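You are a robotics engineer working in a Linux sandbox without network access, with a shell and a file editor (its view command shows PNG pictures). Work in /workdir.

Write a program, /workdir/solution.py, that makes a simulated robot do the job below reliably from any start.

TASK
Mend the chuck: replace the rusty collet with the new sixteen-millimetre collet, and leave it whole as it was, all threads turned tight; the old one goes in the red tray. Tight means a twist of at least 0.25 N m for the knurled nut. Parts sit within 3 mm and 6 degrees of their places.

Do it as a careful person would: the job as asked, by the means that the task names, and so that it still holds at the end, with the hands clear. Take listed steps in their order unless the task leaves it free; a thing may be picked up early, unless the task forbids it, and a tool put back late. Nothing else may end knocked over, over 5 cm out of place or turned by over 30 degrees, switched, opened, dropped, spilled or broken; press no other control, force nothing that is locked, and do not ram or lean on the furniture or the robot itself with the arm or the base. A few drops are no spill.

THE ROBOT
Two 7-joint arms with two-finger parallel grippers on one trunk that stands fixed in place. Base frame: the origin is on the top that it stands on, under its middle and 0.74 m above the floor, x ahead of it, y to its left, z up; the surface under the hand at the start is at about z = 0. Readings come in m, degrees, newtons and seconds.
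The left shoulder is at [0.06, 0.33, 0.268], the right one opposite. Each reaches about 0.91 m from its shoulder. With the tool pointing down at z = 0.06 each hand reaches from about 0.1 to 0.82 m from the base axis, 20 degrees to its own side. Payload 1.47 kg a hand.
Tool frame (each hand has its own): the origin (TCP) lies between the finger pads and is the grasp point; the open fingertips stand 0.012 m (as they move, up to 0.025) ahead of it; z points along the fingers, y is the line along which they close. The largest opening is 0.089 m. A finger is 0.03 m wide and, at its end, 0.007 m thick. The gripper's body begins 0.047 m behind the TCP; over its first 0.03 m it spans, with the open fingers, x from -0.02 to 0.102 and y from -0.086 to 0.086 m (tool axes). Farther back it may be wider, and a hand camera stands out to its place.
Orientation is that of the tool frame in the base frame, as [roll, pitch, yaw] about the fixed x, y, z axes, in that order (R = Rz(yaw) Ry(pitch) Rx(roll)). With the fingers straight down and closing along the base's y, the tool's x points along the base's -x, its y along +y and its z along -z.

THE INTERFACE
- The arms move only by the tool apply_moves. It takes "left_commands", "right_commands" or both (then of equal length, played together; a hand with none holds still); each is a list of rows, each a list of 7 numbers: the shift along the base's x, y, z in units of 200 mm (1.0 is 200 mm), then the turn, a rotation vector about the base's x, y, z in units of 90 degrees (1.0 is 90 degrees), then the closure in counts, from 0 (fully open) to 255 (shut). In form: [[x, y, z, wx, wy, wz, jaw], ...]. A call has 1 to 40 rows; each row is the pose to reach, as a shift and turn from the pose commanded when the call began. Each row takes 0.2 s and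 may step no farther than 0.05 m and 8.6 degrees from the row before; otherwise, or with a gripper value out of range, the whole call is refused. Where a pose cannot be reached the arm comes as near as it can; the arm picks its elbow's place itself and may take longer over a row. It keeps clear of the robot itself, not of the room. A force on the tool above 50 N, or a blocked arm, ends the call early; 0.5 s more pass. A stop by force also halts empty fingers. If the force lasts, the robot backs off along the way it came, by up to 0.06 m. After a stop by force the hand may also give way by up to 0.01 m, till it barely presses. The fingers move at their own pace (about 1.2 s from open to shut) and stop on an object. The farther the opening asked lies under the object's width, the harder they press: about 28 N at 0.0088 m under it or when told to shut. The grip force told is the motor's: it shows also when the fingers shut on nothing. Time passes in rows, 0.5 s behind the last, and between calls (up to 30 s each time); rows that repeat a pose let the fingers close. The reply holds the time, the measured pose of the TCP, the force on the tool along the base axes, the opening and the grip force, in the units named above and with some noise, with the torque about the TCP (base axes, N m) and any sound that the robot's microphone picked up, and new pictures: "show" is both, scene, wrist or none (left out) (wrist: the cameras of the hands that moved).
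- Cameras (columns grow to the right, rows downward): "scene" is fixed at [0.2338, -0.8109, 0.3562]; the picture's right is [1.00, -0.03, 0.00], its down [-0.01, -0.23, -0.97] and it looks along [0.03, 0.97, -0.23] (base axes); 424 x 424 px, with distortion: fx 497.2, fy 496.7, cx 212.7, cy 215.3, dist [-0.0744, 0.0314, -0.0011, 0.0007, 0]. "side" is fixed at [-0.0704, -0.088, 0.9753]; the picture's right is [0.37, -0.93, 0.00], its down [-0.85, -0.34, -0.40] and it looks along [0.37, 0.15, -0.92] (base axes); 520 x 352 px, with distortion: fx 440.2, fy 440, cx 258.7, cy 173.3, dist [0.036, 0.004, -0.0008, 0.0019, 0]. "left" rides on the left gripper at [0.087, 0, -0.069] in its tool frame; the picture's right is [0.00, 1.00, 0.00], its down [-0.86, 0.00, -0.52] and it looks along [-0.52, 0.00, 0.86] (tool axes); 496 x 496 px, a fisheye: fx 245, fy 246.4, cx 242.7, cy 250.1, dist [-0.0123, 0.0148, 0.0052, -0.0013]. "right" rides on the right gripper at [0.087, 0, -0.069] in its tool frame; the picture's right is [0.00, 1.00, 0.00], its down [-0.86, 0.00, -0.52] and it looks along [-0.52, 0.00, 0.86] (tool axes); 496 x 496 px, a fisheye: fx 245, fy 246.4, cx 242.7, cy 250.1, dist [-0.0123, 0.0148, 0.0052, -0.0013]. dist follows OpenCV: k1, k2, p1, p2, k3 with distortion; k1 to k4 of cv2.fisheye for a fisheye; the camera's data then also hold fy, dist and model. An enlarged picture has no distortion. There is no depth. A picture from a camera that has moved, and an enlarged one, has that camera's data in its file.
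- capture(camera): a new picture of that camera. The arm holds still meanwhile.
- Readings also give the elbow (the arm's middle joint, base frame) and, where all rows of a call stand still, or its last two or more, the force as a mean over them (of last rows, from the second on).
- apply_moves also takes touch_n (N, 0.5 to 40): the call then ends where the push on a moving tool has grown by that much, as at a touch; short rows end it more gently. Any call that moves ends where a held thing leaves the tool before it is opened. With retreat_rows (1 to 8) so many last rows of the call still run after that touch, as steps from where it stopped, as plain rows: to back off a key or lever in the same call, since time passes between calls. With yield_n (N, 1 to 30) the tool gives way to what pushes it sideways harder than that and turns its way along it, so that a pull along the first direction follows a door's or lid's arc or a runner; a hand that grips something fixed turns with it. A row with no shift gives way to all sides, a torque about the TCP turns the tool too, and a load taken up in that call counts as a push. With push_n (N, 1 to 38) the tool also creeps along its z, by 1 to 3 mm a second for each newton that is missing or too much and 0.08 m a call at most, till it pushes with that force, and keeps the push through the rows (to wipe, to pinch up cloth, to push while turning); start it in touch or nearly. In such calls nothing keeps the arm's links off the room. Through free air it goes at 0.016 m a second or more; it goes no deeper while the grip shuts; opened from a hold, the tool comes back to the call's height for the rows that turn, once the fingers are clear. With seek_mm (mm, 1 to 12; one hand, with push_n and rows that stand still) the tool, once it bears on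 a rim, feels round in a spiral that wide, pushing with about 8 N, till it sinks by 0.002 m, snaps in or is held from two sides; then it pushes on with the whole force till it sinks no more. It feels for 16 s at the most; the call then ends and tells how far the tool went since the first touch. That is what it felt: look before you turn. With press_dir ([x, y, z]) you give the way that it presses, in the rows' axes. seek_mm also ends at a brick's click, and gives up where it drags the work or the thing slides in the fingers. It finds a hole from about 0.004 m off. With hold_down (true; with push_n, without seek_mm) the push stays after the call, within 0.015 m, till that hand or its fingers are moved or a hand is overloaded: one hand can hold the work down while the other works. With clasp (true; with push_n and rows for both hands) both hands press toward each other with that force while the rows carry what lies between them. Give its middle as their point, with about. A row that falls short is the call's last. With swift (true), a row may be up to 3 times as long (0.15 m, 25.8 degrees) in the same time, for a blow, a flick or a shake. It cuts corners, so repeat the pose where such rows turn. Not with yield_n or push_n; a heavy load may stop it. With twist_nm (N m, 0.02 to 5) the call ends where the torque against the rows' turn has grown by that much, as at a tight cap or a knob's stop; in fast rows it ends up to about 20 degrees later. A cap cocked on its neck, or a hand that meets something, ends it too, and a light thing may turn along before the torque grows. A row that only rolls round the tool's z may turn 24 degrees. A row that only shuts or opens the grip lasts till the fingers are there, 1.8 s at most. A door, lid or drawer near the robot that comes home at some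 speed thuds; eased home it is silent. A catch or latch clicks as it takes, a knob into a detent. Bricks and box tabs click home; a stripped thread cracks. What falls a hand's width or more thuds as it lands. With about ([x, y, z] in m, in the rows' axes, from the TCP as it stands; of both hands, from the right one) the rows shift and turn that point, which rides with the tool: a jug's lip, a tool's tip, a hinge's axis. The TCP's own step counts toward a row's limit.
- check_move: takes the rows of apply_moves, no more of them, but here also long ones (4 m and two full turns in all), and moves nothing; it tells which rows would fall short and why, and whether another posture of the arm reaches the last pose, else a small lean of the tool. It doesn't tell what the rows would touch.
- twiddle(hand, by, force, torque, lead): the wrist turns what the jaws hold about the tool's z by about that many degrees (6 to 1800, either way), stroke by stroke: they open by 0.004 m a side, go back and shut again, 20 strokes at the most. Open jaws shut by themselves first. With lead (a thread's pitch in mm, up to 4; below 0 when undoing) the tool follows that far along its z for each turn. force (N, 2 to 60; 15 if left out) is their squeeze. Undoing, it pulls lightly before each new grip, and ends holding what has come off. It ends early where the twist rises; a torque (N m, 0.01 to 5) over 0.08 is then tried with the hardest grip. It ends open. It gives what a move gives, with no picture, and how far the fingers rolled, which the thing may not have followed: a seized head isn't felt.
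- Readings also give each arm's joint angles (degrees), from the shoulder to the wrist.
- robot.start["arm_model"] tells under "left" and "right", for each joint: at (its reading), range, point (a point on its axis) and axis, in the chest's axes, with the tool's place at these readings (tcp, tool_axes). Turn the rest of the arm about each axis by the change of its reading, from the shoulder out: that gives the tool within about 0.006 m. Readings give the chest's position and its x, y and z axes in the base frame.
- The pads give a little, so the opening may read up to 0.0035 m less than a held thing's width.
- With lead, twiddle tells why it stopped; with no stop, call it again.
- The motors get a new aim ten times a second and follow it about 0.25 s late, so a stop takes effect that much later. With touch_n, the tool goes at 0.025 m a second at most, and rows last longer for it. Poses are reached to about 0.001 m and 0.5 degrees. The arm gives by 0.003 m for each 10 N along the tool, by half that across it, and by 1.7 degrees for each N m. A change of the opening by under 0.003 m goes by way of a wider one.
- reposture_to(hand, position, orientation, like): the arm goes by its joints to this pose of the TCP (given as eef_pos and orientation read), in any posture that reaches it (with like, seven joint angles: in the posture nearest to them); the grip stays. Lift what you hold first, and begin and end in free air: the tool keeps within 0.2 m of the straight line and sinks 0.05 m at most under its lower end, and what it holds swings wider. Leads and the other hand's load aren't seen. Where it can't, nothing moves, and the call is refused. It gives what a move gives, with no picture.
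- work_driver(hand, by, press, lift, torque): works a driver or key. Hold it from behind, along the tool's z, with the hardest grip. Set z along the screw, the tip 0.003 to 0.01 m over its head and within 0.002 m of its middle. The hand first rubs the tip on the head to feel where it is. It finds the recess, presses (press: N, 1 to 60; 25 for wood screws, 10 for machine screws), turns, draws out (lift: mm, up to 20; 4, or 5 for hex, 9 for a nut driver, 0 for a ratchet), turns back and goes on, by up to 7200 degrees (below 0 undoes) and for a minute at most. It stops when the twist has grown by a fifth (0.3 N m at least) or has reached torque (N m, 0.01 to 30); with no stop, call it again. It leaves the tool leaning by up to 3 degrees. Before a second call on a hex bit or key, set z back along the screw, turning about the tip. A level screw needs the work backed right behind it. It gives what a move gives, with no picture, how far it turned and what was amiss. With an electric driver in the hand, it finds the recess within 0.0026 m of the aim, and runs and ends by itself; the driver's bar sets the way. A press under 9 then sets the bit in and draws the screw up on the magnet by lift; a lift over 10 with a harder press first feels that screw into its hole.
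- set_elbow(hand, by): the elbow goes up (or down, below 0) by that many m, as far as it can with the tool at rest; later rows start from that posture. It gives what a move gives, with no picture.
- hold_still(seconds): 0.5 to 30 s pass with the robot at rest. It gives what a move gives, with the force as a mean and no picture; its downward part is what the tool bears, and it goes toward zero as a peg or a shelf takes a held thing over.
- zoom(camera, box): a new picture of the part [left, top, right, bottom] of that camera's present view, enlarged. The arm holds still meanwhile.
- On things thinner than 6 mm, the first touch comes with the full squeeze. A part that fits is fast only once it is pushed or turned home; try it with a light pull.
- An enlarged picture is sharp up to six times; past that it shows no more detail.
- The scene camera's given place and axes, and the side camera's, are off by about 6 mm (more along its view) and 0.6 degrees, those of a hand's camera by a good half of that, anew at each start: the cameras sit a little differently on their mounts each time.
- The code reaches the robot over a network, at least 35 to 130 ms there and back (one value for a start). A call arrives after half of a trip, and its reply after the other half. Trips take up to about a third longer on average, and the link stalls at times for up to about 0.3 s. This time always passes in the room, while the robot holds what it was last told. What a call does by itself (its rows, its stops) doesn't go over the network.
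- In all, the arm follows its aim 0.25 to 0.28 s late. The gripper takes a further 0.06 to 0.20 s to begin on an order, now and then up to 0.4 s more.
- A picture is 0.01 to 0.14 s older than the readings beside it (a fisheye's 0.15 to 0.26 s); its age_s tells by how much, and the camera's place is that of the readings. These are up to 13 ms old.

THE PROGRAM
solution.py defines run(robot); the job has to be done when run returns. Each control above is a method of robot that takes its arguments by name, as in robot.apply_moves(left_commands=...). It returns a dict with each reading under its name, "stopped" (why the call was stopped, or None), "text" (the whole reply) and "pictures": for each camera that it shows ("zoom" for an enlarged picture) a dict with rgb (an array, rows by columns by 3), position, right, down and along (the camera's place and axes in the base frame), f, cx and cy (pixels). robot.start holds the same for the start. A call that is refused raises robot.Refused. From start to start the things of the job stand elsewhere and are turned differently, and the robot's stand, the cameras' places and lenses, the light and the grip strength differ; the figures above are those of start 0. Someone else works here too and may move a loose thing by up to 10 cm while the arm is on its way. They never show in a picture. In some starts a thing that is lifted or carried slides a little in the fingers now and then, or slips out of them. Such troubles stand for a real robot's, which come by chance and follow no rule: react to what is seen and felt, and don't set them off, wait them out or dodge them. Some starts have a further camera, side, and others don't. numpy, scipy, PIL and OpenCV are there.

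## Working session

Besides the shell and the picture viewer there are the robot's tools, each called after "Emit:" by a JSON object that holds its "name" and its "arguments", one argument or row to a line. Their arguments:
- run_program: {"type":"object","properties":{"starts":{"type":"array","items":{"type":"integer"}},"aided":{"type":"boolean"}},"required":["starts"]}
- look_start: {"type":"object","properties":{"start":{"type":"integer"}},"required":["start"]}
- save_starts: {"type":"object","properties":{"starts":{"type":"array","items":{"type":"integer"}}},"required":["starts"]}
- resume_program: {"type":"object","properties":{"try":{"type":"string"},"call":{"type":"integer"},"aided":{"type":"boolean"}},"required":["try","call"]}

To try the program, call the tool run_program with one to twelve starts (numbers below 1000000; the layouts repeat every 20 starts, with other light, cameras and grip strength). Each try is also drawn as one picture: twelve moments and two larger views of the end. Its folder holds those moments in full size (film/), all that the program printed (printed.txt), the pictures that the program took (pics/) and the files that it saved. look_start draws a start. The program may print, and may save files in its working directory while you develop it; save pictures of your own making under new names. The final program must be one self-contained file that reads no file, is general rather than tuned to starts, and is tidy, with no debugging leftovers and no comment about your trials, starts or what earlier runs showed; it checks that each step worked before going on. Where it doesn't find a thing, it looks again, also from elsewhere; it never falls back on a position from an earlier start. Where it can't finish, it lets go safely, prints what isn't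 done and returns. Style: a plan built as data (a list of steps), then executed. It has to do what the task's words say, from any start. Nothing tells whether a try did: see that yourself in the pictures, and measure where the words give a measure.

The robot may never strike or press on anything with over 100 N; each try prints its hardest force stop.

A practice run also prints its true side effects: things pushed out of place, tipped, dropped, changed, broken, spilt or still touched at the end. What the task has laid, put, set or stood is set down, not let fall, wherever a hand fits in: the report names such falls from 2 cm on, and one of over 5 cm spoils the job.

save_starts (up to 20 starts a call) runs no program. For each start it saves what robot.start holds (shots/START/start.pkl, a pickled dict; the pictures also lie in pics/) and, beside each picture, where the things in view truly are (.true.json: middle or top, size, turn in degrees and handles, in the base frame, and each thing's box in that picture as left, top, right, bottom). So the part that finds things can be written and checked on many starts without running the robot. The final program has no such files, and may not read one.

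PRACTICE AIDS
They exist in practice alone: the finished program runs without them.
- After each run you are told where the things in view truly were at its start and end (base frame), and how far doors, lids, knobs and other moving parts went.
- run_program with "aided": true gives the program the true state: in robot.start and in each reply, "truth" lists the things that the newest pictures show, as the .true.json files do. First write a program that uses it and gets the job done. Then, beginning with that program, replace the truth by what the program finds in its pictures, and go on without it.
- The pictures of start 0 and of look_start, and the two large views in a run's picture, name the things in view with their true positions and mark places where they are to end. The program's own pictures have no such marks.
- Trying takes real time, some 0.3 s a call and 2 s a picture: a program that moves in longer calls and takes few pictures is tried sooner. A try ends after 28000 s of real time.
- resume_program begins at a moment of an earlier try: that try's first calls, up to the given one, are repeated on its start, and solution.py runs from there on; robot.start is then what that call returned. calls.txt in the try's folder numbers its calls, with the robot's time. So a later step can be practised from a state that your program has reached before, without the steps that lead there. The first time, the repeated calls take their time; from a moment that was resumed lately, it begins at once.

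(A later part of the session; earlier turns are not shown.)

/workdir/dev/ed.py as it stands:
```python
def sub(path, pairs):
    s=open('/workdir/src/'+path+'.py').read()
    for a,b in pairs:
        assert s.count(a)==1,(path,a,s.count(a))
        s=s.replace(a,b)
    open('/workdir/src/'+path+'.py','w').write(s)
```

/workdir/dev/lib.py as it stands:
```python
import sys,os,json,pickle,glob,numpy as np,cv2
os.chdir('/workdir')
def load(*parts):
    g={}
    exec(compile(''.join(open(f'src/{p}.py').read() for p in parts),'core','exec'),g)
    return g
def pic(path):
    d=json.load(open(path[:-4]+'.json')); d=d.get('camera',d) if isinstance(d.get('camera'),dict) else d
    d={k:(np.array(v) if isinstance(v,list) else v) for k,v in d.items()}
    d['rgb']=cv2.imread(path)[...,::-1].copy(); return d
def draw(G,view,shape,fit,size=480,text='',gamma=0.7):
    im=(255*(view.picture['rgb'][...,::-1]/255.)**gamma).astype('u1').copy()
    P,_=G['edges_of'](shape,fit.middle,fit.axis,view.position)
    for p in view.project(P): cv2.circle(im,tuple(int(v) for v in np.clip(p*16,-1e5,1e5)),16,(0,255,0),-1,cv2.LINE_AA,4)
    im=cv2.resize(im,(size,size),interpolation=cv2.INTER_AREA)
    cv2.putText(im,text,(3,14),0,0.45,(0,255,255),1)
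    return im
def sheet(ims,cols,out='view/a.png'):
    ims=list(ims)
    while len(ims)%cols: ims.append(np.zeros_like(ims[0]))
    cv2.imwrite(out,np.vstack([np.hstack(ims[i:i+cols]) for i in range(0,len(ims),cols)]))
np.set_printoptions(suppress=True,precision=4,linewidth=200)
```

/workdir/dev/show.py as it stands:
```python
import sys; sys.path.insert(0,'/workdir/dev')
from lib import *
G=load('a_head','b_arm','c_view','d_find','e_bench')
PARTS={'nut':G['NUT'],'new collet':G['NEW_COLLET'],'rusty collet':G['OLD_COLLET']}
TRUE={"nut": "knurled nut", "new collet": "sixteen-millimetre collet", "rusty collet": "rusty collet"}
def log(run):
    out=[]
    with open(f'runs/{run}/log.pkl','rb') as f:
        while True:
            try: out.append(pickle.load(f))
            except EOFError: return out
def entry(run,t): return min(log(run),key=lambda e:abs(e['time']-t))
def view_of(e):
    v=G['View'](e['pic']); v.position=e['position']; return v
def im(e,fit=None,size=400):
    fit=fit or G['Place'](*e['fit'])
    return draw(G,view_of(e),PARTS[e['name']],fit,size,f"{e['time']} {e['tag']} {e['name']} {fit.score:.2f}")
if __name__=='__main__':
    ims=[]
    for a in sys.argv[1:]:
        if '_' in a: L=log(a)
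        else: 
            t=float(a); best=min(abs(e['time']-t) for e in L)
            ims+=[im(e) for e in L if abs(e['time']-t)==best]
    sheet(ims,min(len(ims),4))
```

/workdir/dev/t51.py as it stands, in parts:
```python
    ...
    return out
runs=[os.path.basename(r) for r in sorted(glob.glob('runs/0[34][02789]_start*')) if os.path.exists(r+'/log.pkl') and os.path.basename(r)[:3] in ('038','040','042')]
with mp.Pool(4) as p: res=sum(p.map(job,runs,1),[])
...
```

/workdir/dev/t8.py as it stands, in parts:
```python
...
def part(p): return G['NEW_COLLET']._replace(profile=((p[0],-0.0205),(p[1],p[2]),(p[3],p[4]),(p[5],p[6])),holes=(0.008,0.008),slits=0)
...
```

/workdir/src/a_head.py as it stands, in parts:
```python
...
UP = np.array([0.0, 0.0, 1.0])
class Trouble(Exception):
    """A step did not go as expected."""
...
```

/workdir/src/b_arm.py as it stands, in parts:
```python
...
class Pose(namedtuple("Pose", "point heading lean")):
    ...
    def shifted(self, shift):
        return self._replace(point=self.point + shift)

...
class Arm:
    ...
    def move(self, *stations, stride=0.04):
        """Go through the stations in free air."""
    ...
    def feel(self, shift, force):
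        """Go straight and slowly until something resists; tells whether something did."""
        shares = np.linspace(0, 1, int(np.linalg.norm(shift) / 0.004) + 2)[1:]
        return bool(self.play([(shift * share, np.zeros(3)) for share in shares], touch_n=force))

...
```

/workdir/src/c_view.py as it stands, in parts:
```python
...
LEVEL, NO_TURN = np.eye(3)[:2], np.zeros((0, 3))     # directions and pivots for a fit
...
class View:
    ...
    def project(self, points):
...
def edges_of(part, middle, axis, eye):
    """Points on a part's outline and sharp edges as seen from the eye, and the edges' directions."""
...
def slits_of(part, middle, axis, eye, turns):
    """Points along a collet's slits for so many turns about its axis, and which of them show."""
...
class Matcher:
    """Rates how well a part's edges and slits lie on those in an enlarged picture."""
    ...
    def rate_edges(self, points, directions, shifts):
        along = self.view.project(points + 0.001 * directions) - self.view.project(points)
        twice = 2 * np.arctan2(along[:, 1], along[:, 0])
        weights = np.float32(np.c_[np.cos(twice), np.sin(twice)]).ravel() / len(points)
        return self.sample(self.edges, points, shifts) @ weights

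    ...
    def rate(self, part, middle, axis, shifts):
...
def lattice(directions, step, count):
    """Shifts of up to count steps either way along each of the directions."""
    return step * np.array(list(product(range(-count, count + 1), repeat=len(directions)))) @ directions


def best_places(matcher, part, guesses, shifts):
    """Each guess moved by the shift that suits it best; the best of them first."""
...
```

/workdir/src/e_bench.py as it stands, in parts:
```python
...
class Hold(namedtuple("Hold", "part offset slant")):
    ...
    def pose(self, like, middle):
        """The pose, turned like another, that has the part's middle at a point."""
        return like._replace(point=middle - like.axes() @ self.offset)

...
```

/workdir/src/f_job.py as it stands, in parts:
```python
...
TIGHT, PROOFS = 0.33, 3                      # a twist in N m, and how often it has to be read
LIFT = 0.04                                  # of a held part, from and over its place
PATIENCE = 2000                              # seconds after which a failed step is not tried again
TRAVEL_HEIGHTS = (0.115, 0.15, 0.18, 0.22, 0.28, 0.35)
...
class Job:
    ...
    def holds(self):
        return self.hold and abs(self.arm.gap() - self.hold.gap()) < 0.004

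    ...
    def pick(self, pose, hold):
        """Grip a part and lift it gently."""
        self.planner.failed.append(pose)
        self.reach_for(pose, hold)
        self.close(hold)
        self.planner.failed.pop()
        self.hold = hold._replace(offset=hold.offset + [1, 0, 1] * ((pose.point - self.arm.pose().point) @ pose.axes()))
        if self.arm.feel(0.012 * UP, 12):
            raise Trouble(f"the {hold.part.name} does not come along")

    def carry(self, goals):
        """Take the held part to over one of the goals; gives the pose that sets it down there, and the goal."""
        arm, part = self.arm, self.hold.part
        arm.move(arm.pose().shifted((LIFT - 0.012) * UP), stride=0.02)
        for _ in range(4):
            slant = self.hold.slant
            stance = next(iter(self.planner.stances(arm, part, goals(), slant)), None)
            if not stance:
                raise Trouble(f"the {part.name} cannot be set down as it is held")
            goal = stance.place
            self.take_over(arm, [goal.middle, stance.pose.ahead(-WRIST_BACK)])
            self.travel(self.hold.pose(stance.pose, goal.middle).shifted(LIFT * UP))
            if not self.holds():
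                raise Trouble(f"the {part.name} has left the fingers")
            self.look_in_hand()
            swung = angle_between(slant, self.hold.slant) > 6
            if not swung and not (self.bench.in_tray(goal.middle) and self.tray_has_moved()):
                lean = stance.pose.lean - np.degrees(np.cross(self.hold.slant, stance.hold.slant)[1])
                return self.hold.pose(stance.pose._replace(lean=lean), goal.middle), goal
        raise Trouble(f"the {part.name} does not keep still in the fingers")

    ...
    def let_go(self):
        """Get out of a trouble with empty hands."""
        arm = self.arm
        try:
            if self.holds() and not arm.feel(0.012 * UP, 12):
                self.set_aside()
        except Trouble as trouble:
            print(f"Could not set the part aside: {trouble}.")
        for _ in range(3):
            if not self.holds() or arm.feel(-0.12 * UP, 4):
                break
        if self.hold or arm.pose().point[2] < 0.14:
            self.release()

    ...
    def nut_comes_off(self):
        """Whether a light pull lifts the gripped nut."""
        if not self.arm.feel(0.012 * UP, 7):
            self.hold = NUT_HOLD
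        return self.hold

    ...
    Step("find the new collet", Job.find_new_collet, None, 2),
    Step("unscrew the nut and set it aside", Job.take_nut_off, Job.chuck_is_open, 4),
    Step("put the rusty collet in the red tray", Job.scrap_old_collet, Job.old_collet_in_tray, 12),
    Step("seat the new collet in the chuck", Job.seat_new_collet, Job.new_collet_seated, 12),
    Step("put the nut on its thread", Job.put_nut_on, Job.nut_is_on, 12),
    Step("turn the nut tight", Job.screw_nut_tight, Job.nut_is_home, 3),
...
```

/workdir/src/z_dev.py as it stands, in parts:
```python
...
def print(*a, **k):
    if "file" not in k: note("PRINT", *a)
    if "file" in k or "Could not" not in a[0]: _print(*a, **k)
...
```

View /workdir/view/a.png

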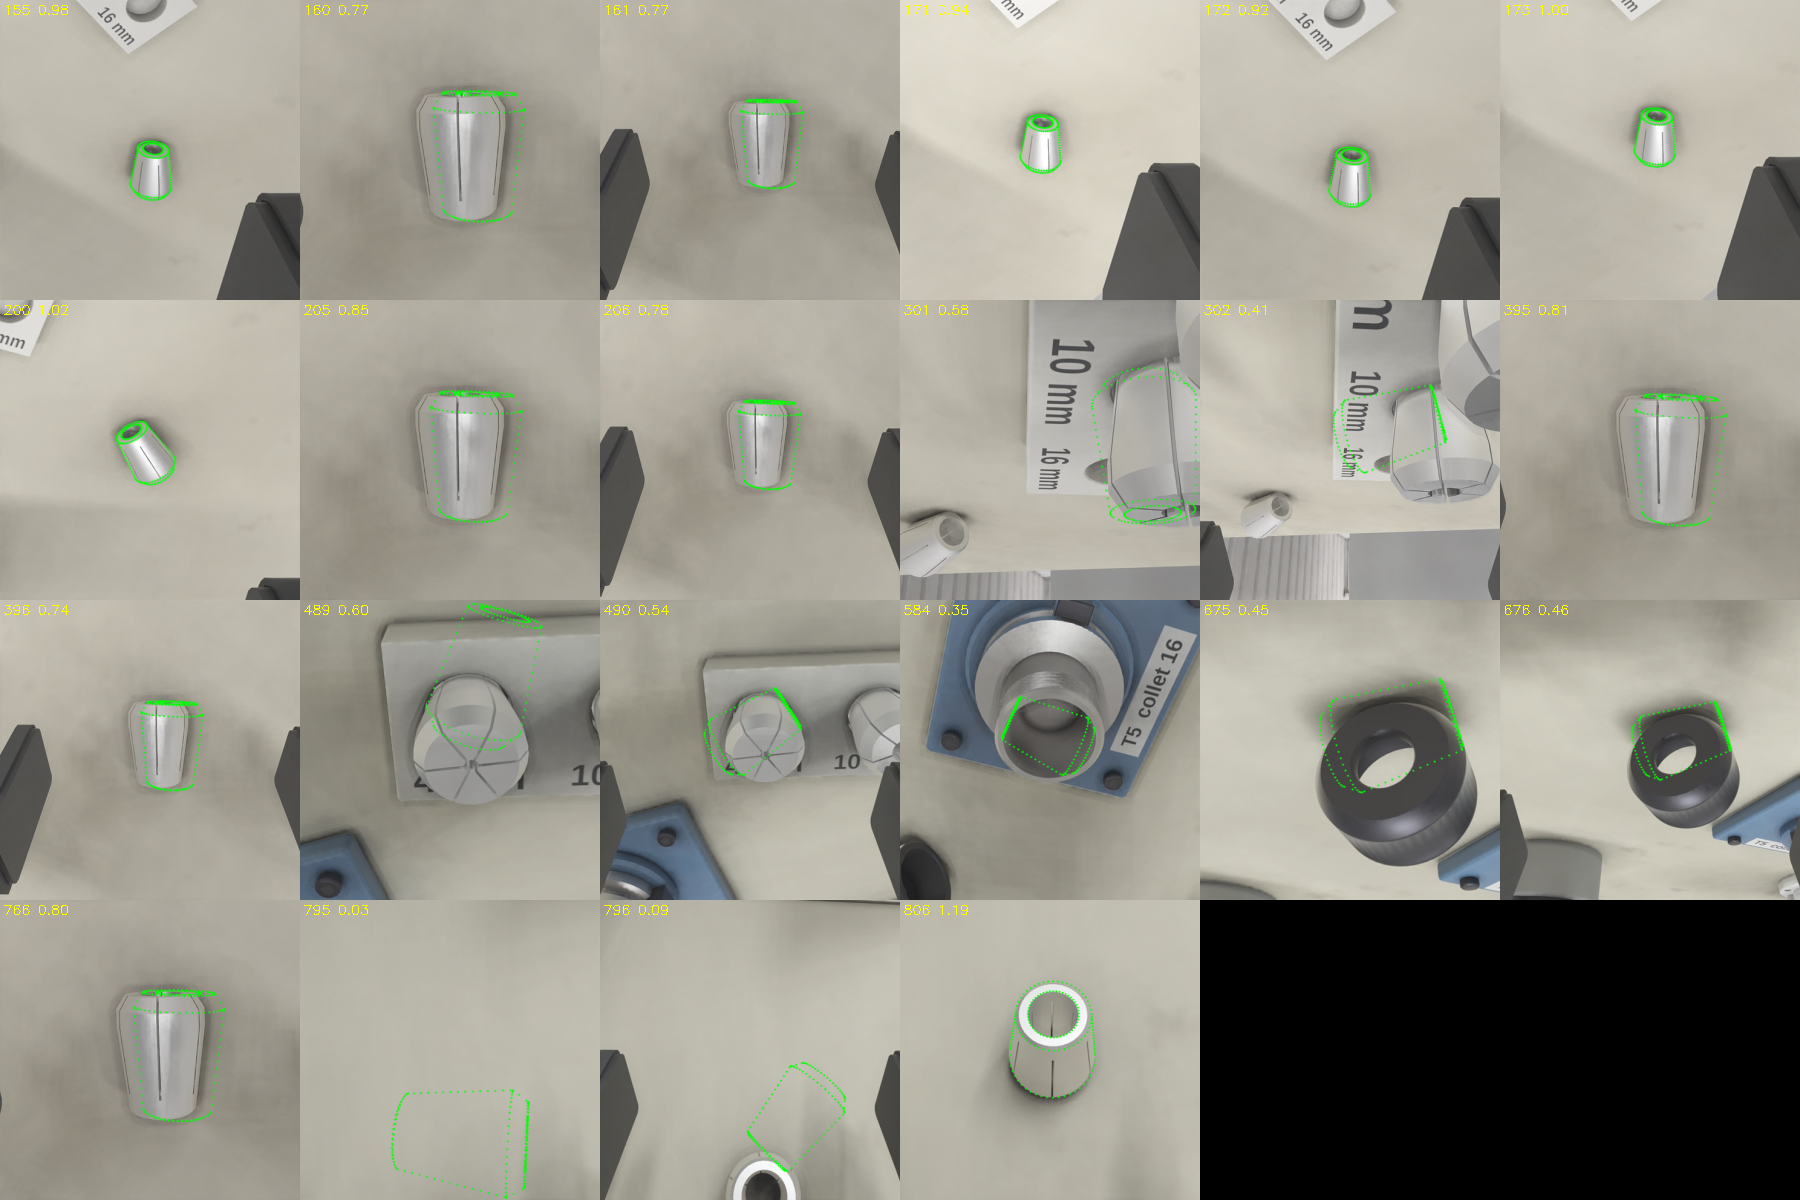

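```bash
cd /workdir; cat > /tmp/t111b.py <<'E'
import sys; sys.path.insert(0,'/workdir/dev')
from show import *
d='runs/047_start111/pics/'
P=G['NEW_COLLET']; ims=[]
for n in (160,161,395):
    v=G['View'](pic(d+f'{n}_zoom.png')); p=v.picture
    fit=G['fit_resting'](v,P,np.array([0.147,-0.493,0.016]),{0.0},0.024)
    side=np.cross(fit.axis,[0,0,1.]); side/=np.linalg.norm(side)
    s=np.arange(-8,3,0.5)*1e-3
    if (v.project(fit.middle+0.005*side)-v.project(fit.middle))[0]<0: side=-side
    print(n, s*1e3)
    for m in v.matchers:
        e=m.rate_edges(*G['edges_of'](P,fit.middle,fit.axis,v.position),np.outer(s,side))
        t=m.rate(P,fit.middle,fit.axis,np.outer(s,side))
        print(' e',(e*100).round().astype(int)); print(' t',(t*100).round().astype(int))
    f2=G['fit_part'](v,P,[fit._replace(middle=fit.middle-0.0055*side)],0.001,G['LEVEL'],G['UP'][None])
    f3=G['fit_freely'](v,P,f2)
    print(f2,f3)
    ims+= [draw(G,v,P,f2,500,f'{n} {f2.score:.2f}')]
    if n==160: ims+=[cv2.resize(np.dstack([np.uint8(np.clip(m.slits,0,1)*255)]*3),(500,500)) for m in v.matchers]
sheet(ims,3)
E
python3 /tmp/t111b.py
```

```text
160 [-8.  -7.5 -7.  -6.5 -6.  -5.5 -5.  -4.5 -4.  -3.5 -3.  -2.5 -2.  -1.5 -1.  -0.5  0.   0.5  1.   1.5  2.   2.5]
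 e [19 19 20 22 21 21 23 26 29 32 35 38 38 37 36 38 38 36 35 38 41 39]
 t [65 63 68 72 63 68 64 64 65 72 80 79 88 87 86 90 85 85 70 76 75 72]
 e [12 11 12 12 13 14 15 15 18 20 25 27 29 25 27 28 30 26 27 30 32 27]
 t [40 41 44 46 45 44 41 44 49 53 58 60 59 57 64 76 82 72 60 51 52 50]
 e [10 11 12 12 12 14 14 14 15 16 20 21 26 22 23 24 30 27 25 22 24 21]
 t [ 39  42  45  47  48  49  48  48  52  55  60  59  62  56  64  84 100  87  64  43  48  48]
Place(middle=array([ 0.155 , -0.5015,  0.0143]), axis=array([-0.803 , -0.5834,  0.1219]), score=0.49563539028167725) Place(middle=array([ 0.1552, -0.501 ,  0.0016]), axis=array([-0.8059, -0.5897,  0.0524]), score=0.7122735977172852)
161 [-8.  -7.5 -7.  -6.5 -6.  -5.5 -5.  -4.5 -4.  -3.5 -3.  -2.5 -2.  -1.5 -1.  -0.5  0.   0.5  1.   1.5  2.   2.5]
 e [29 29 30 28 27 29 29 26 25 22 21 20 19 19 19 18 17 17 16 15 16 16]
 t [70 63 66 59 59 62 63 63 65 74 82 82 94 95 93 96 89 96 81 79 70 61]
 e [21 22 23 20 21 20 20 18 17 15 12 12 12 11 11 10 10 11 11  7  9  8]
 t [50 50 46 39 36 37 39 42 45 46 56 64 65 66 67 68 68 69 67 61 52 38]
 e [20 22 21 19 20 19 17 16 16 14 11 11 11 10 10  9  9 10 10  7  8  8]
 t [50 50 47 41 36 35 37 41 46 48 58 71 75 74 72 74 76 74 70 58 55 40]
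Place(middle=array([ 0.1468, -0.4911,  0.0143]), axis=array([-0.8324, -0.5406,  0.1219]), score=0.767094612121582) Place(middle=array([ 0.1478, -0.4925,  0.0179]), axis=array([-0.8336, -0.5478,  0.07  ]), score=0.8277571201324463)
395 [-8.  -7.5 -7.  -6.5 -6.  -5.5 -5.  -4.5 -4.  -3.5 -3.  -2.5 -2.  -1.5 -1.  -0.5  0.   0.5  1.   1.5  2.   2.5]
 e [33 33 33 33 33 32 31 33 35 32 29 27 24 21 21 21 21 21 20 19 19 18]
 t [77 72 75 69 68 63 60 64 68 62 68 70 82 84 89 97 89 98 90 95 93 80]
 e [28 25 27 23 27 24 26 26 26 22 21 16 14 12 12 12 12 11 10 11 12  9]
 t [55 52 57 53 54 46 43 41 42 43 45 49 58 60 68 70 71 70 69 69 68 55]
 e [25 23 22 19 23 20 21 21 19 15 16 12 11 10 10  9 10  9  8  9  8  8]
 t [53 51 56 54 53 49 41 34 36 39 44 45 63 67 75 78 81 79 74 77 76 71]
Place(middle=array([ 0.1513, -0.496 ,  0.0143]), axis=array([-0.813 , -0.5693,  0.1219]), score=1.0064972639083862) Place(middle=array([ 0.1518, -0.4957,  0.0121]), axis=array([-0.8153, -0.578 ,  0.0351]), score=1.03587007522583)
```

View /workdir/view/a.png

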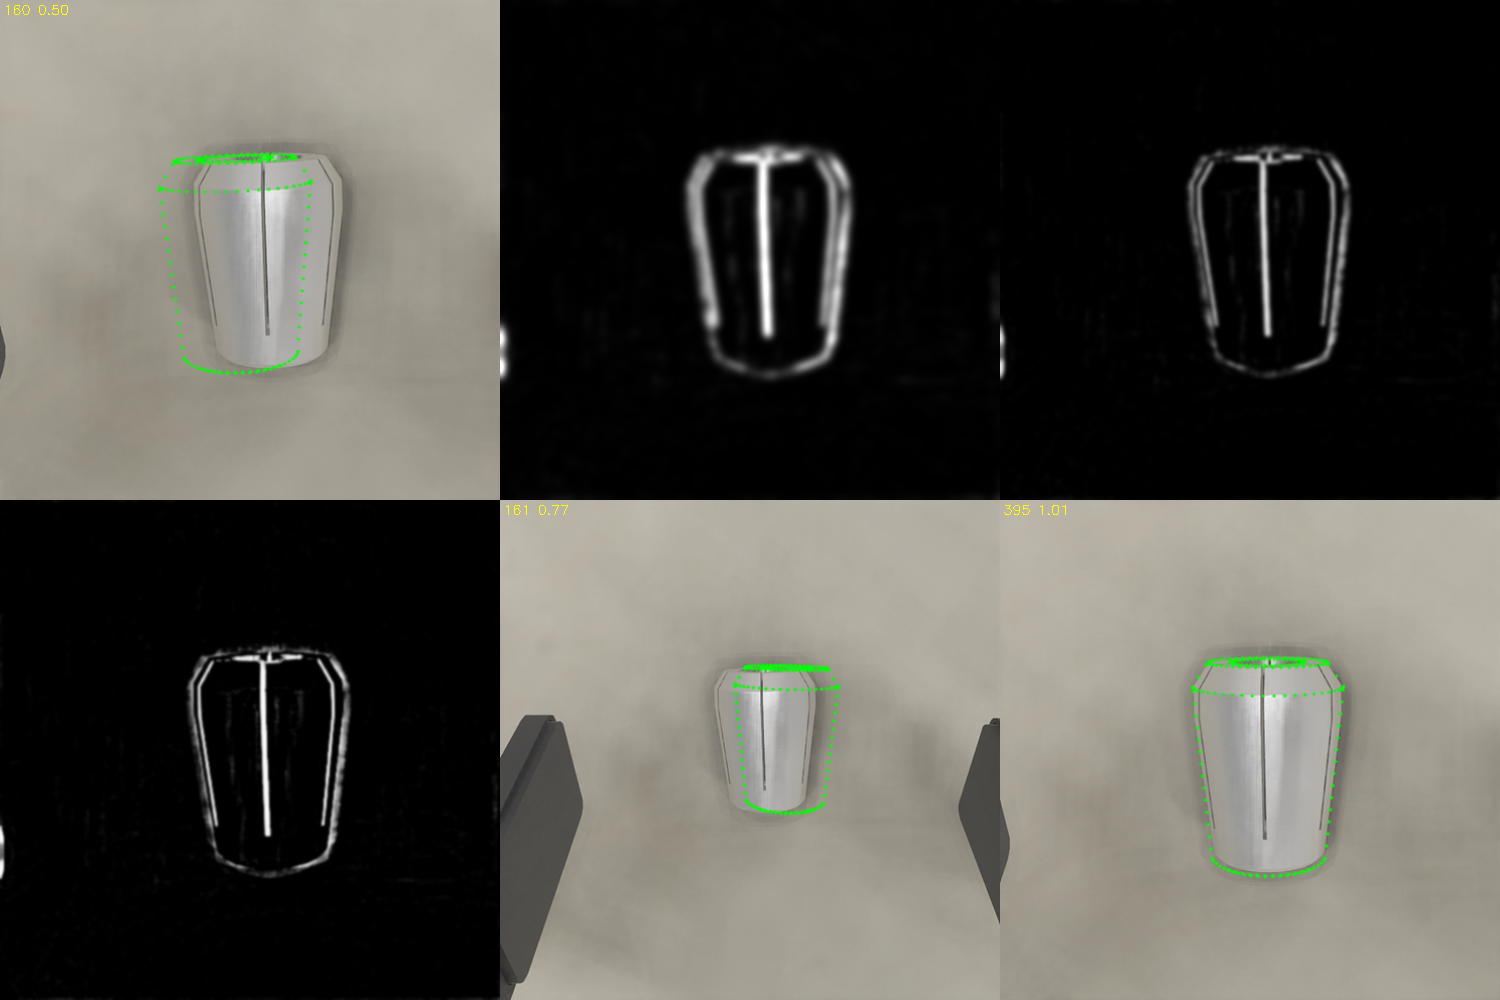

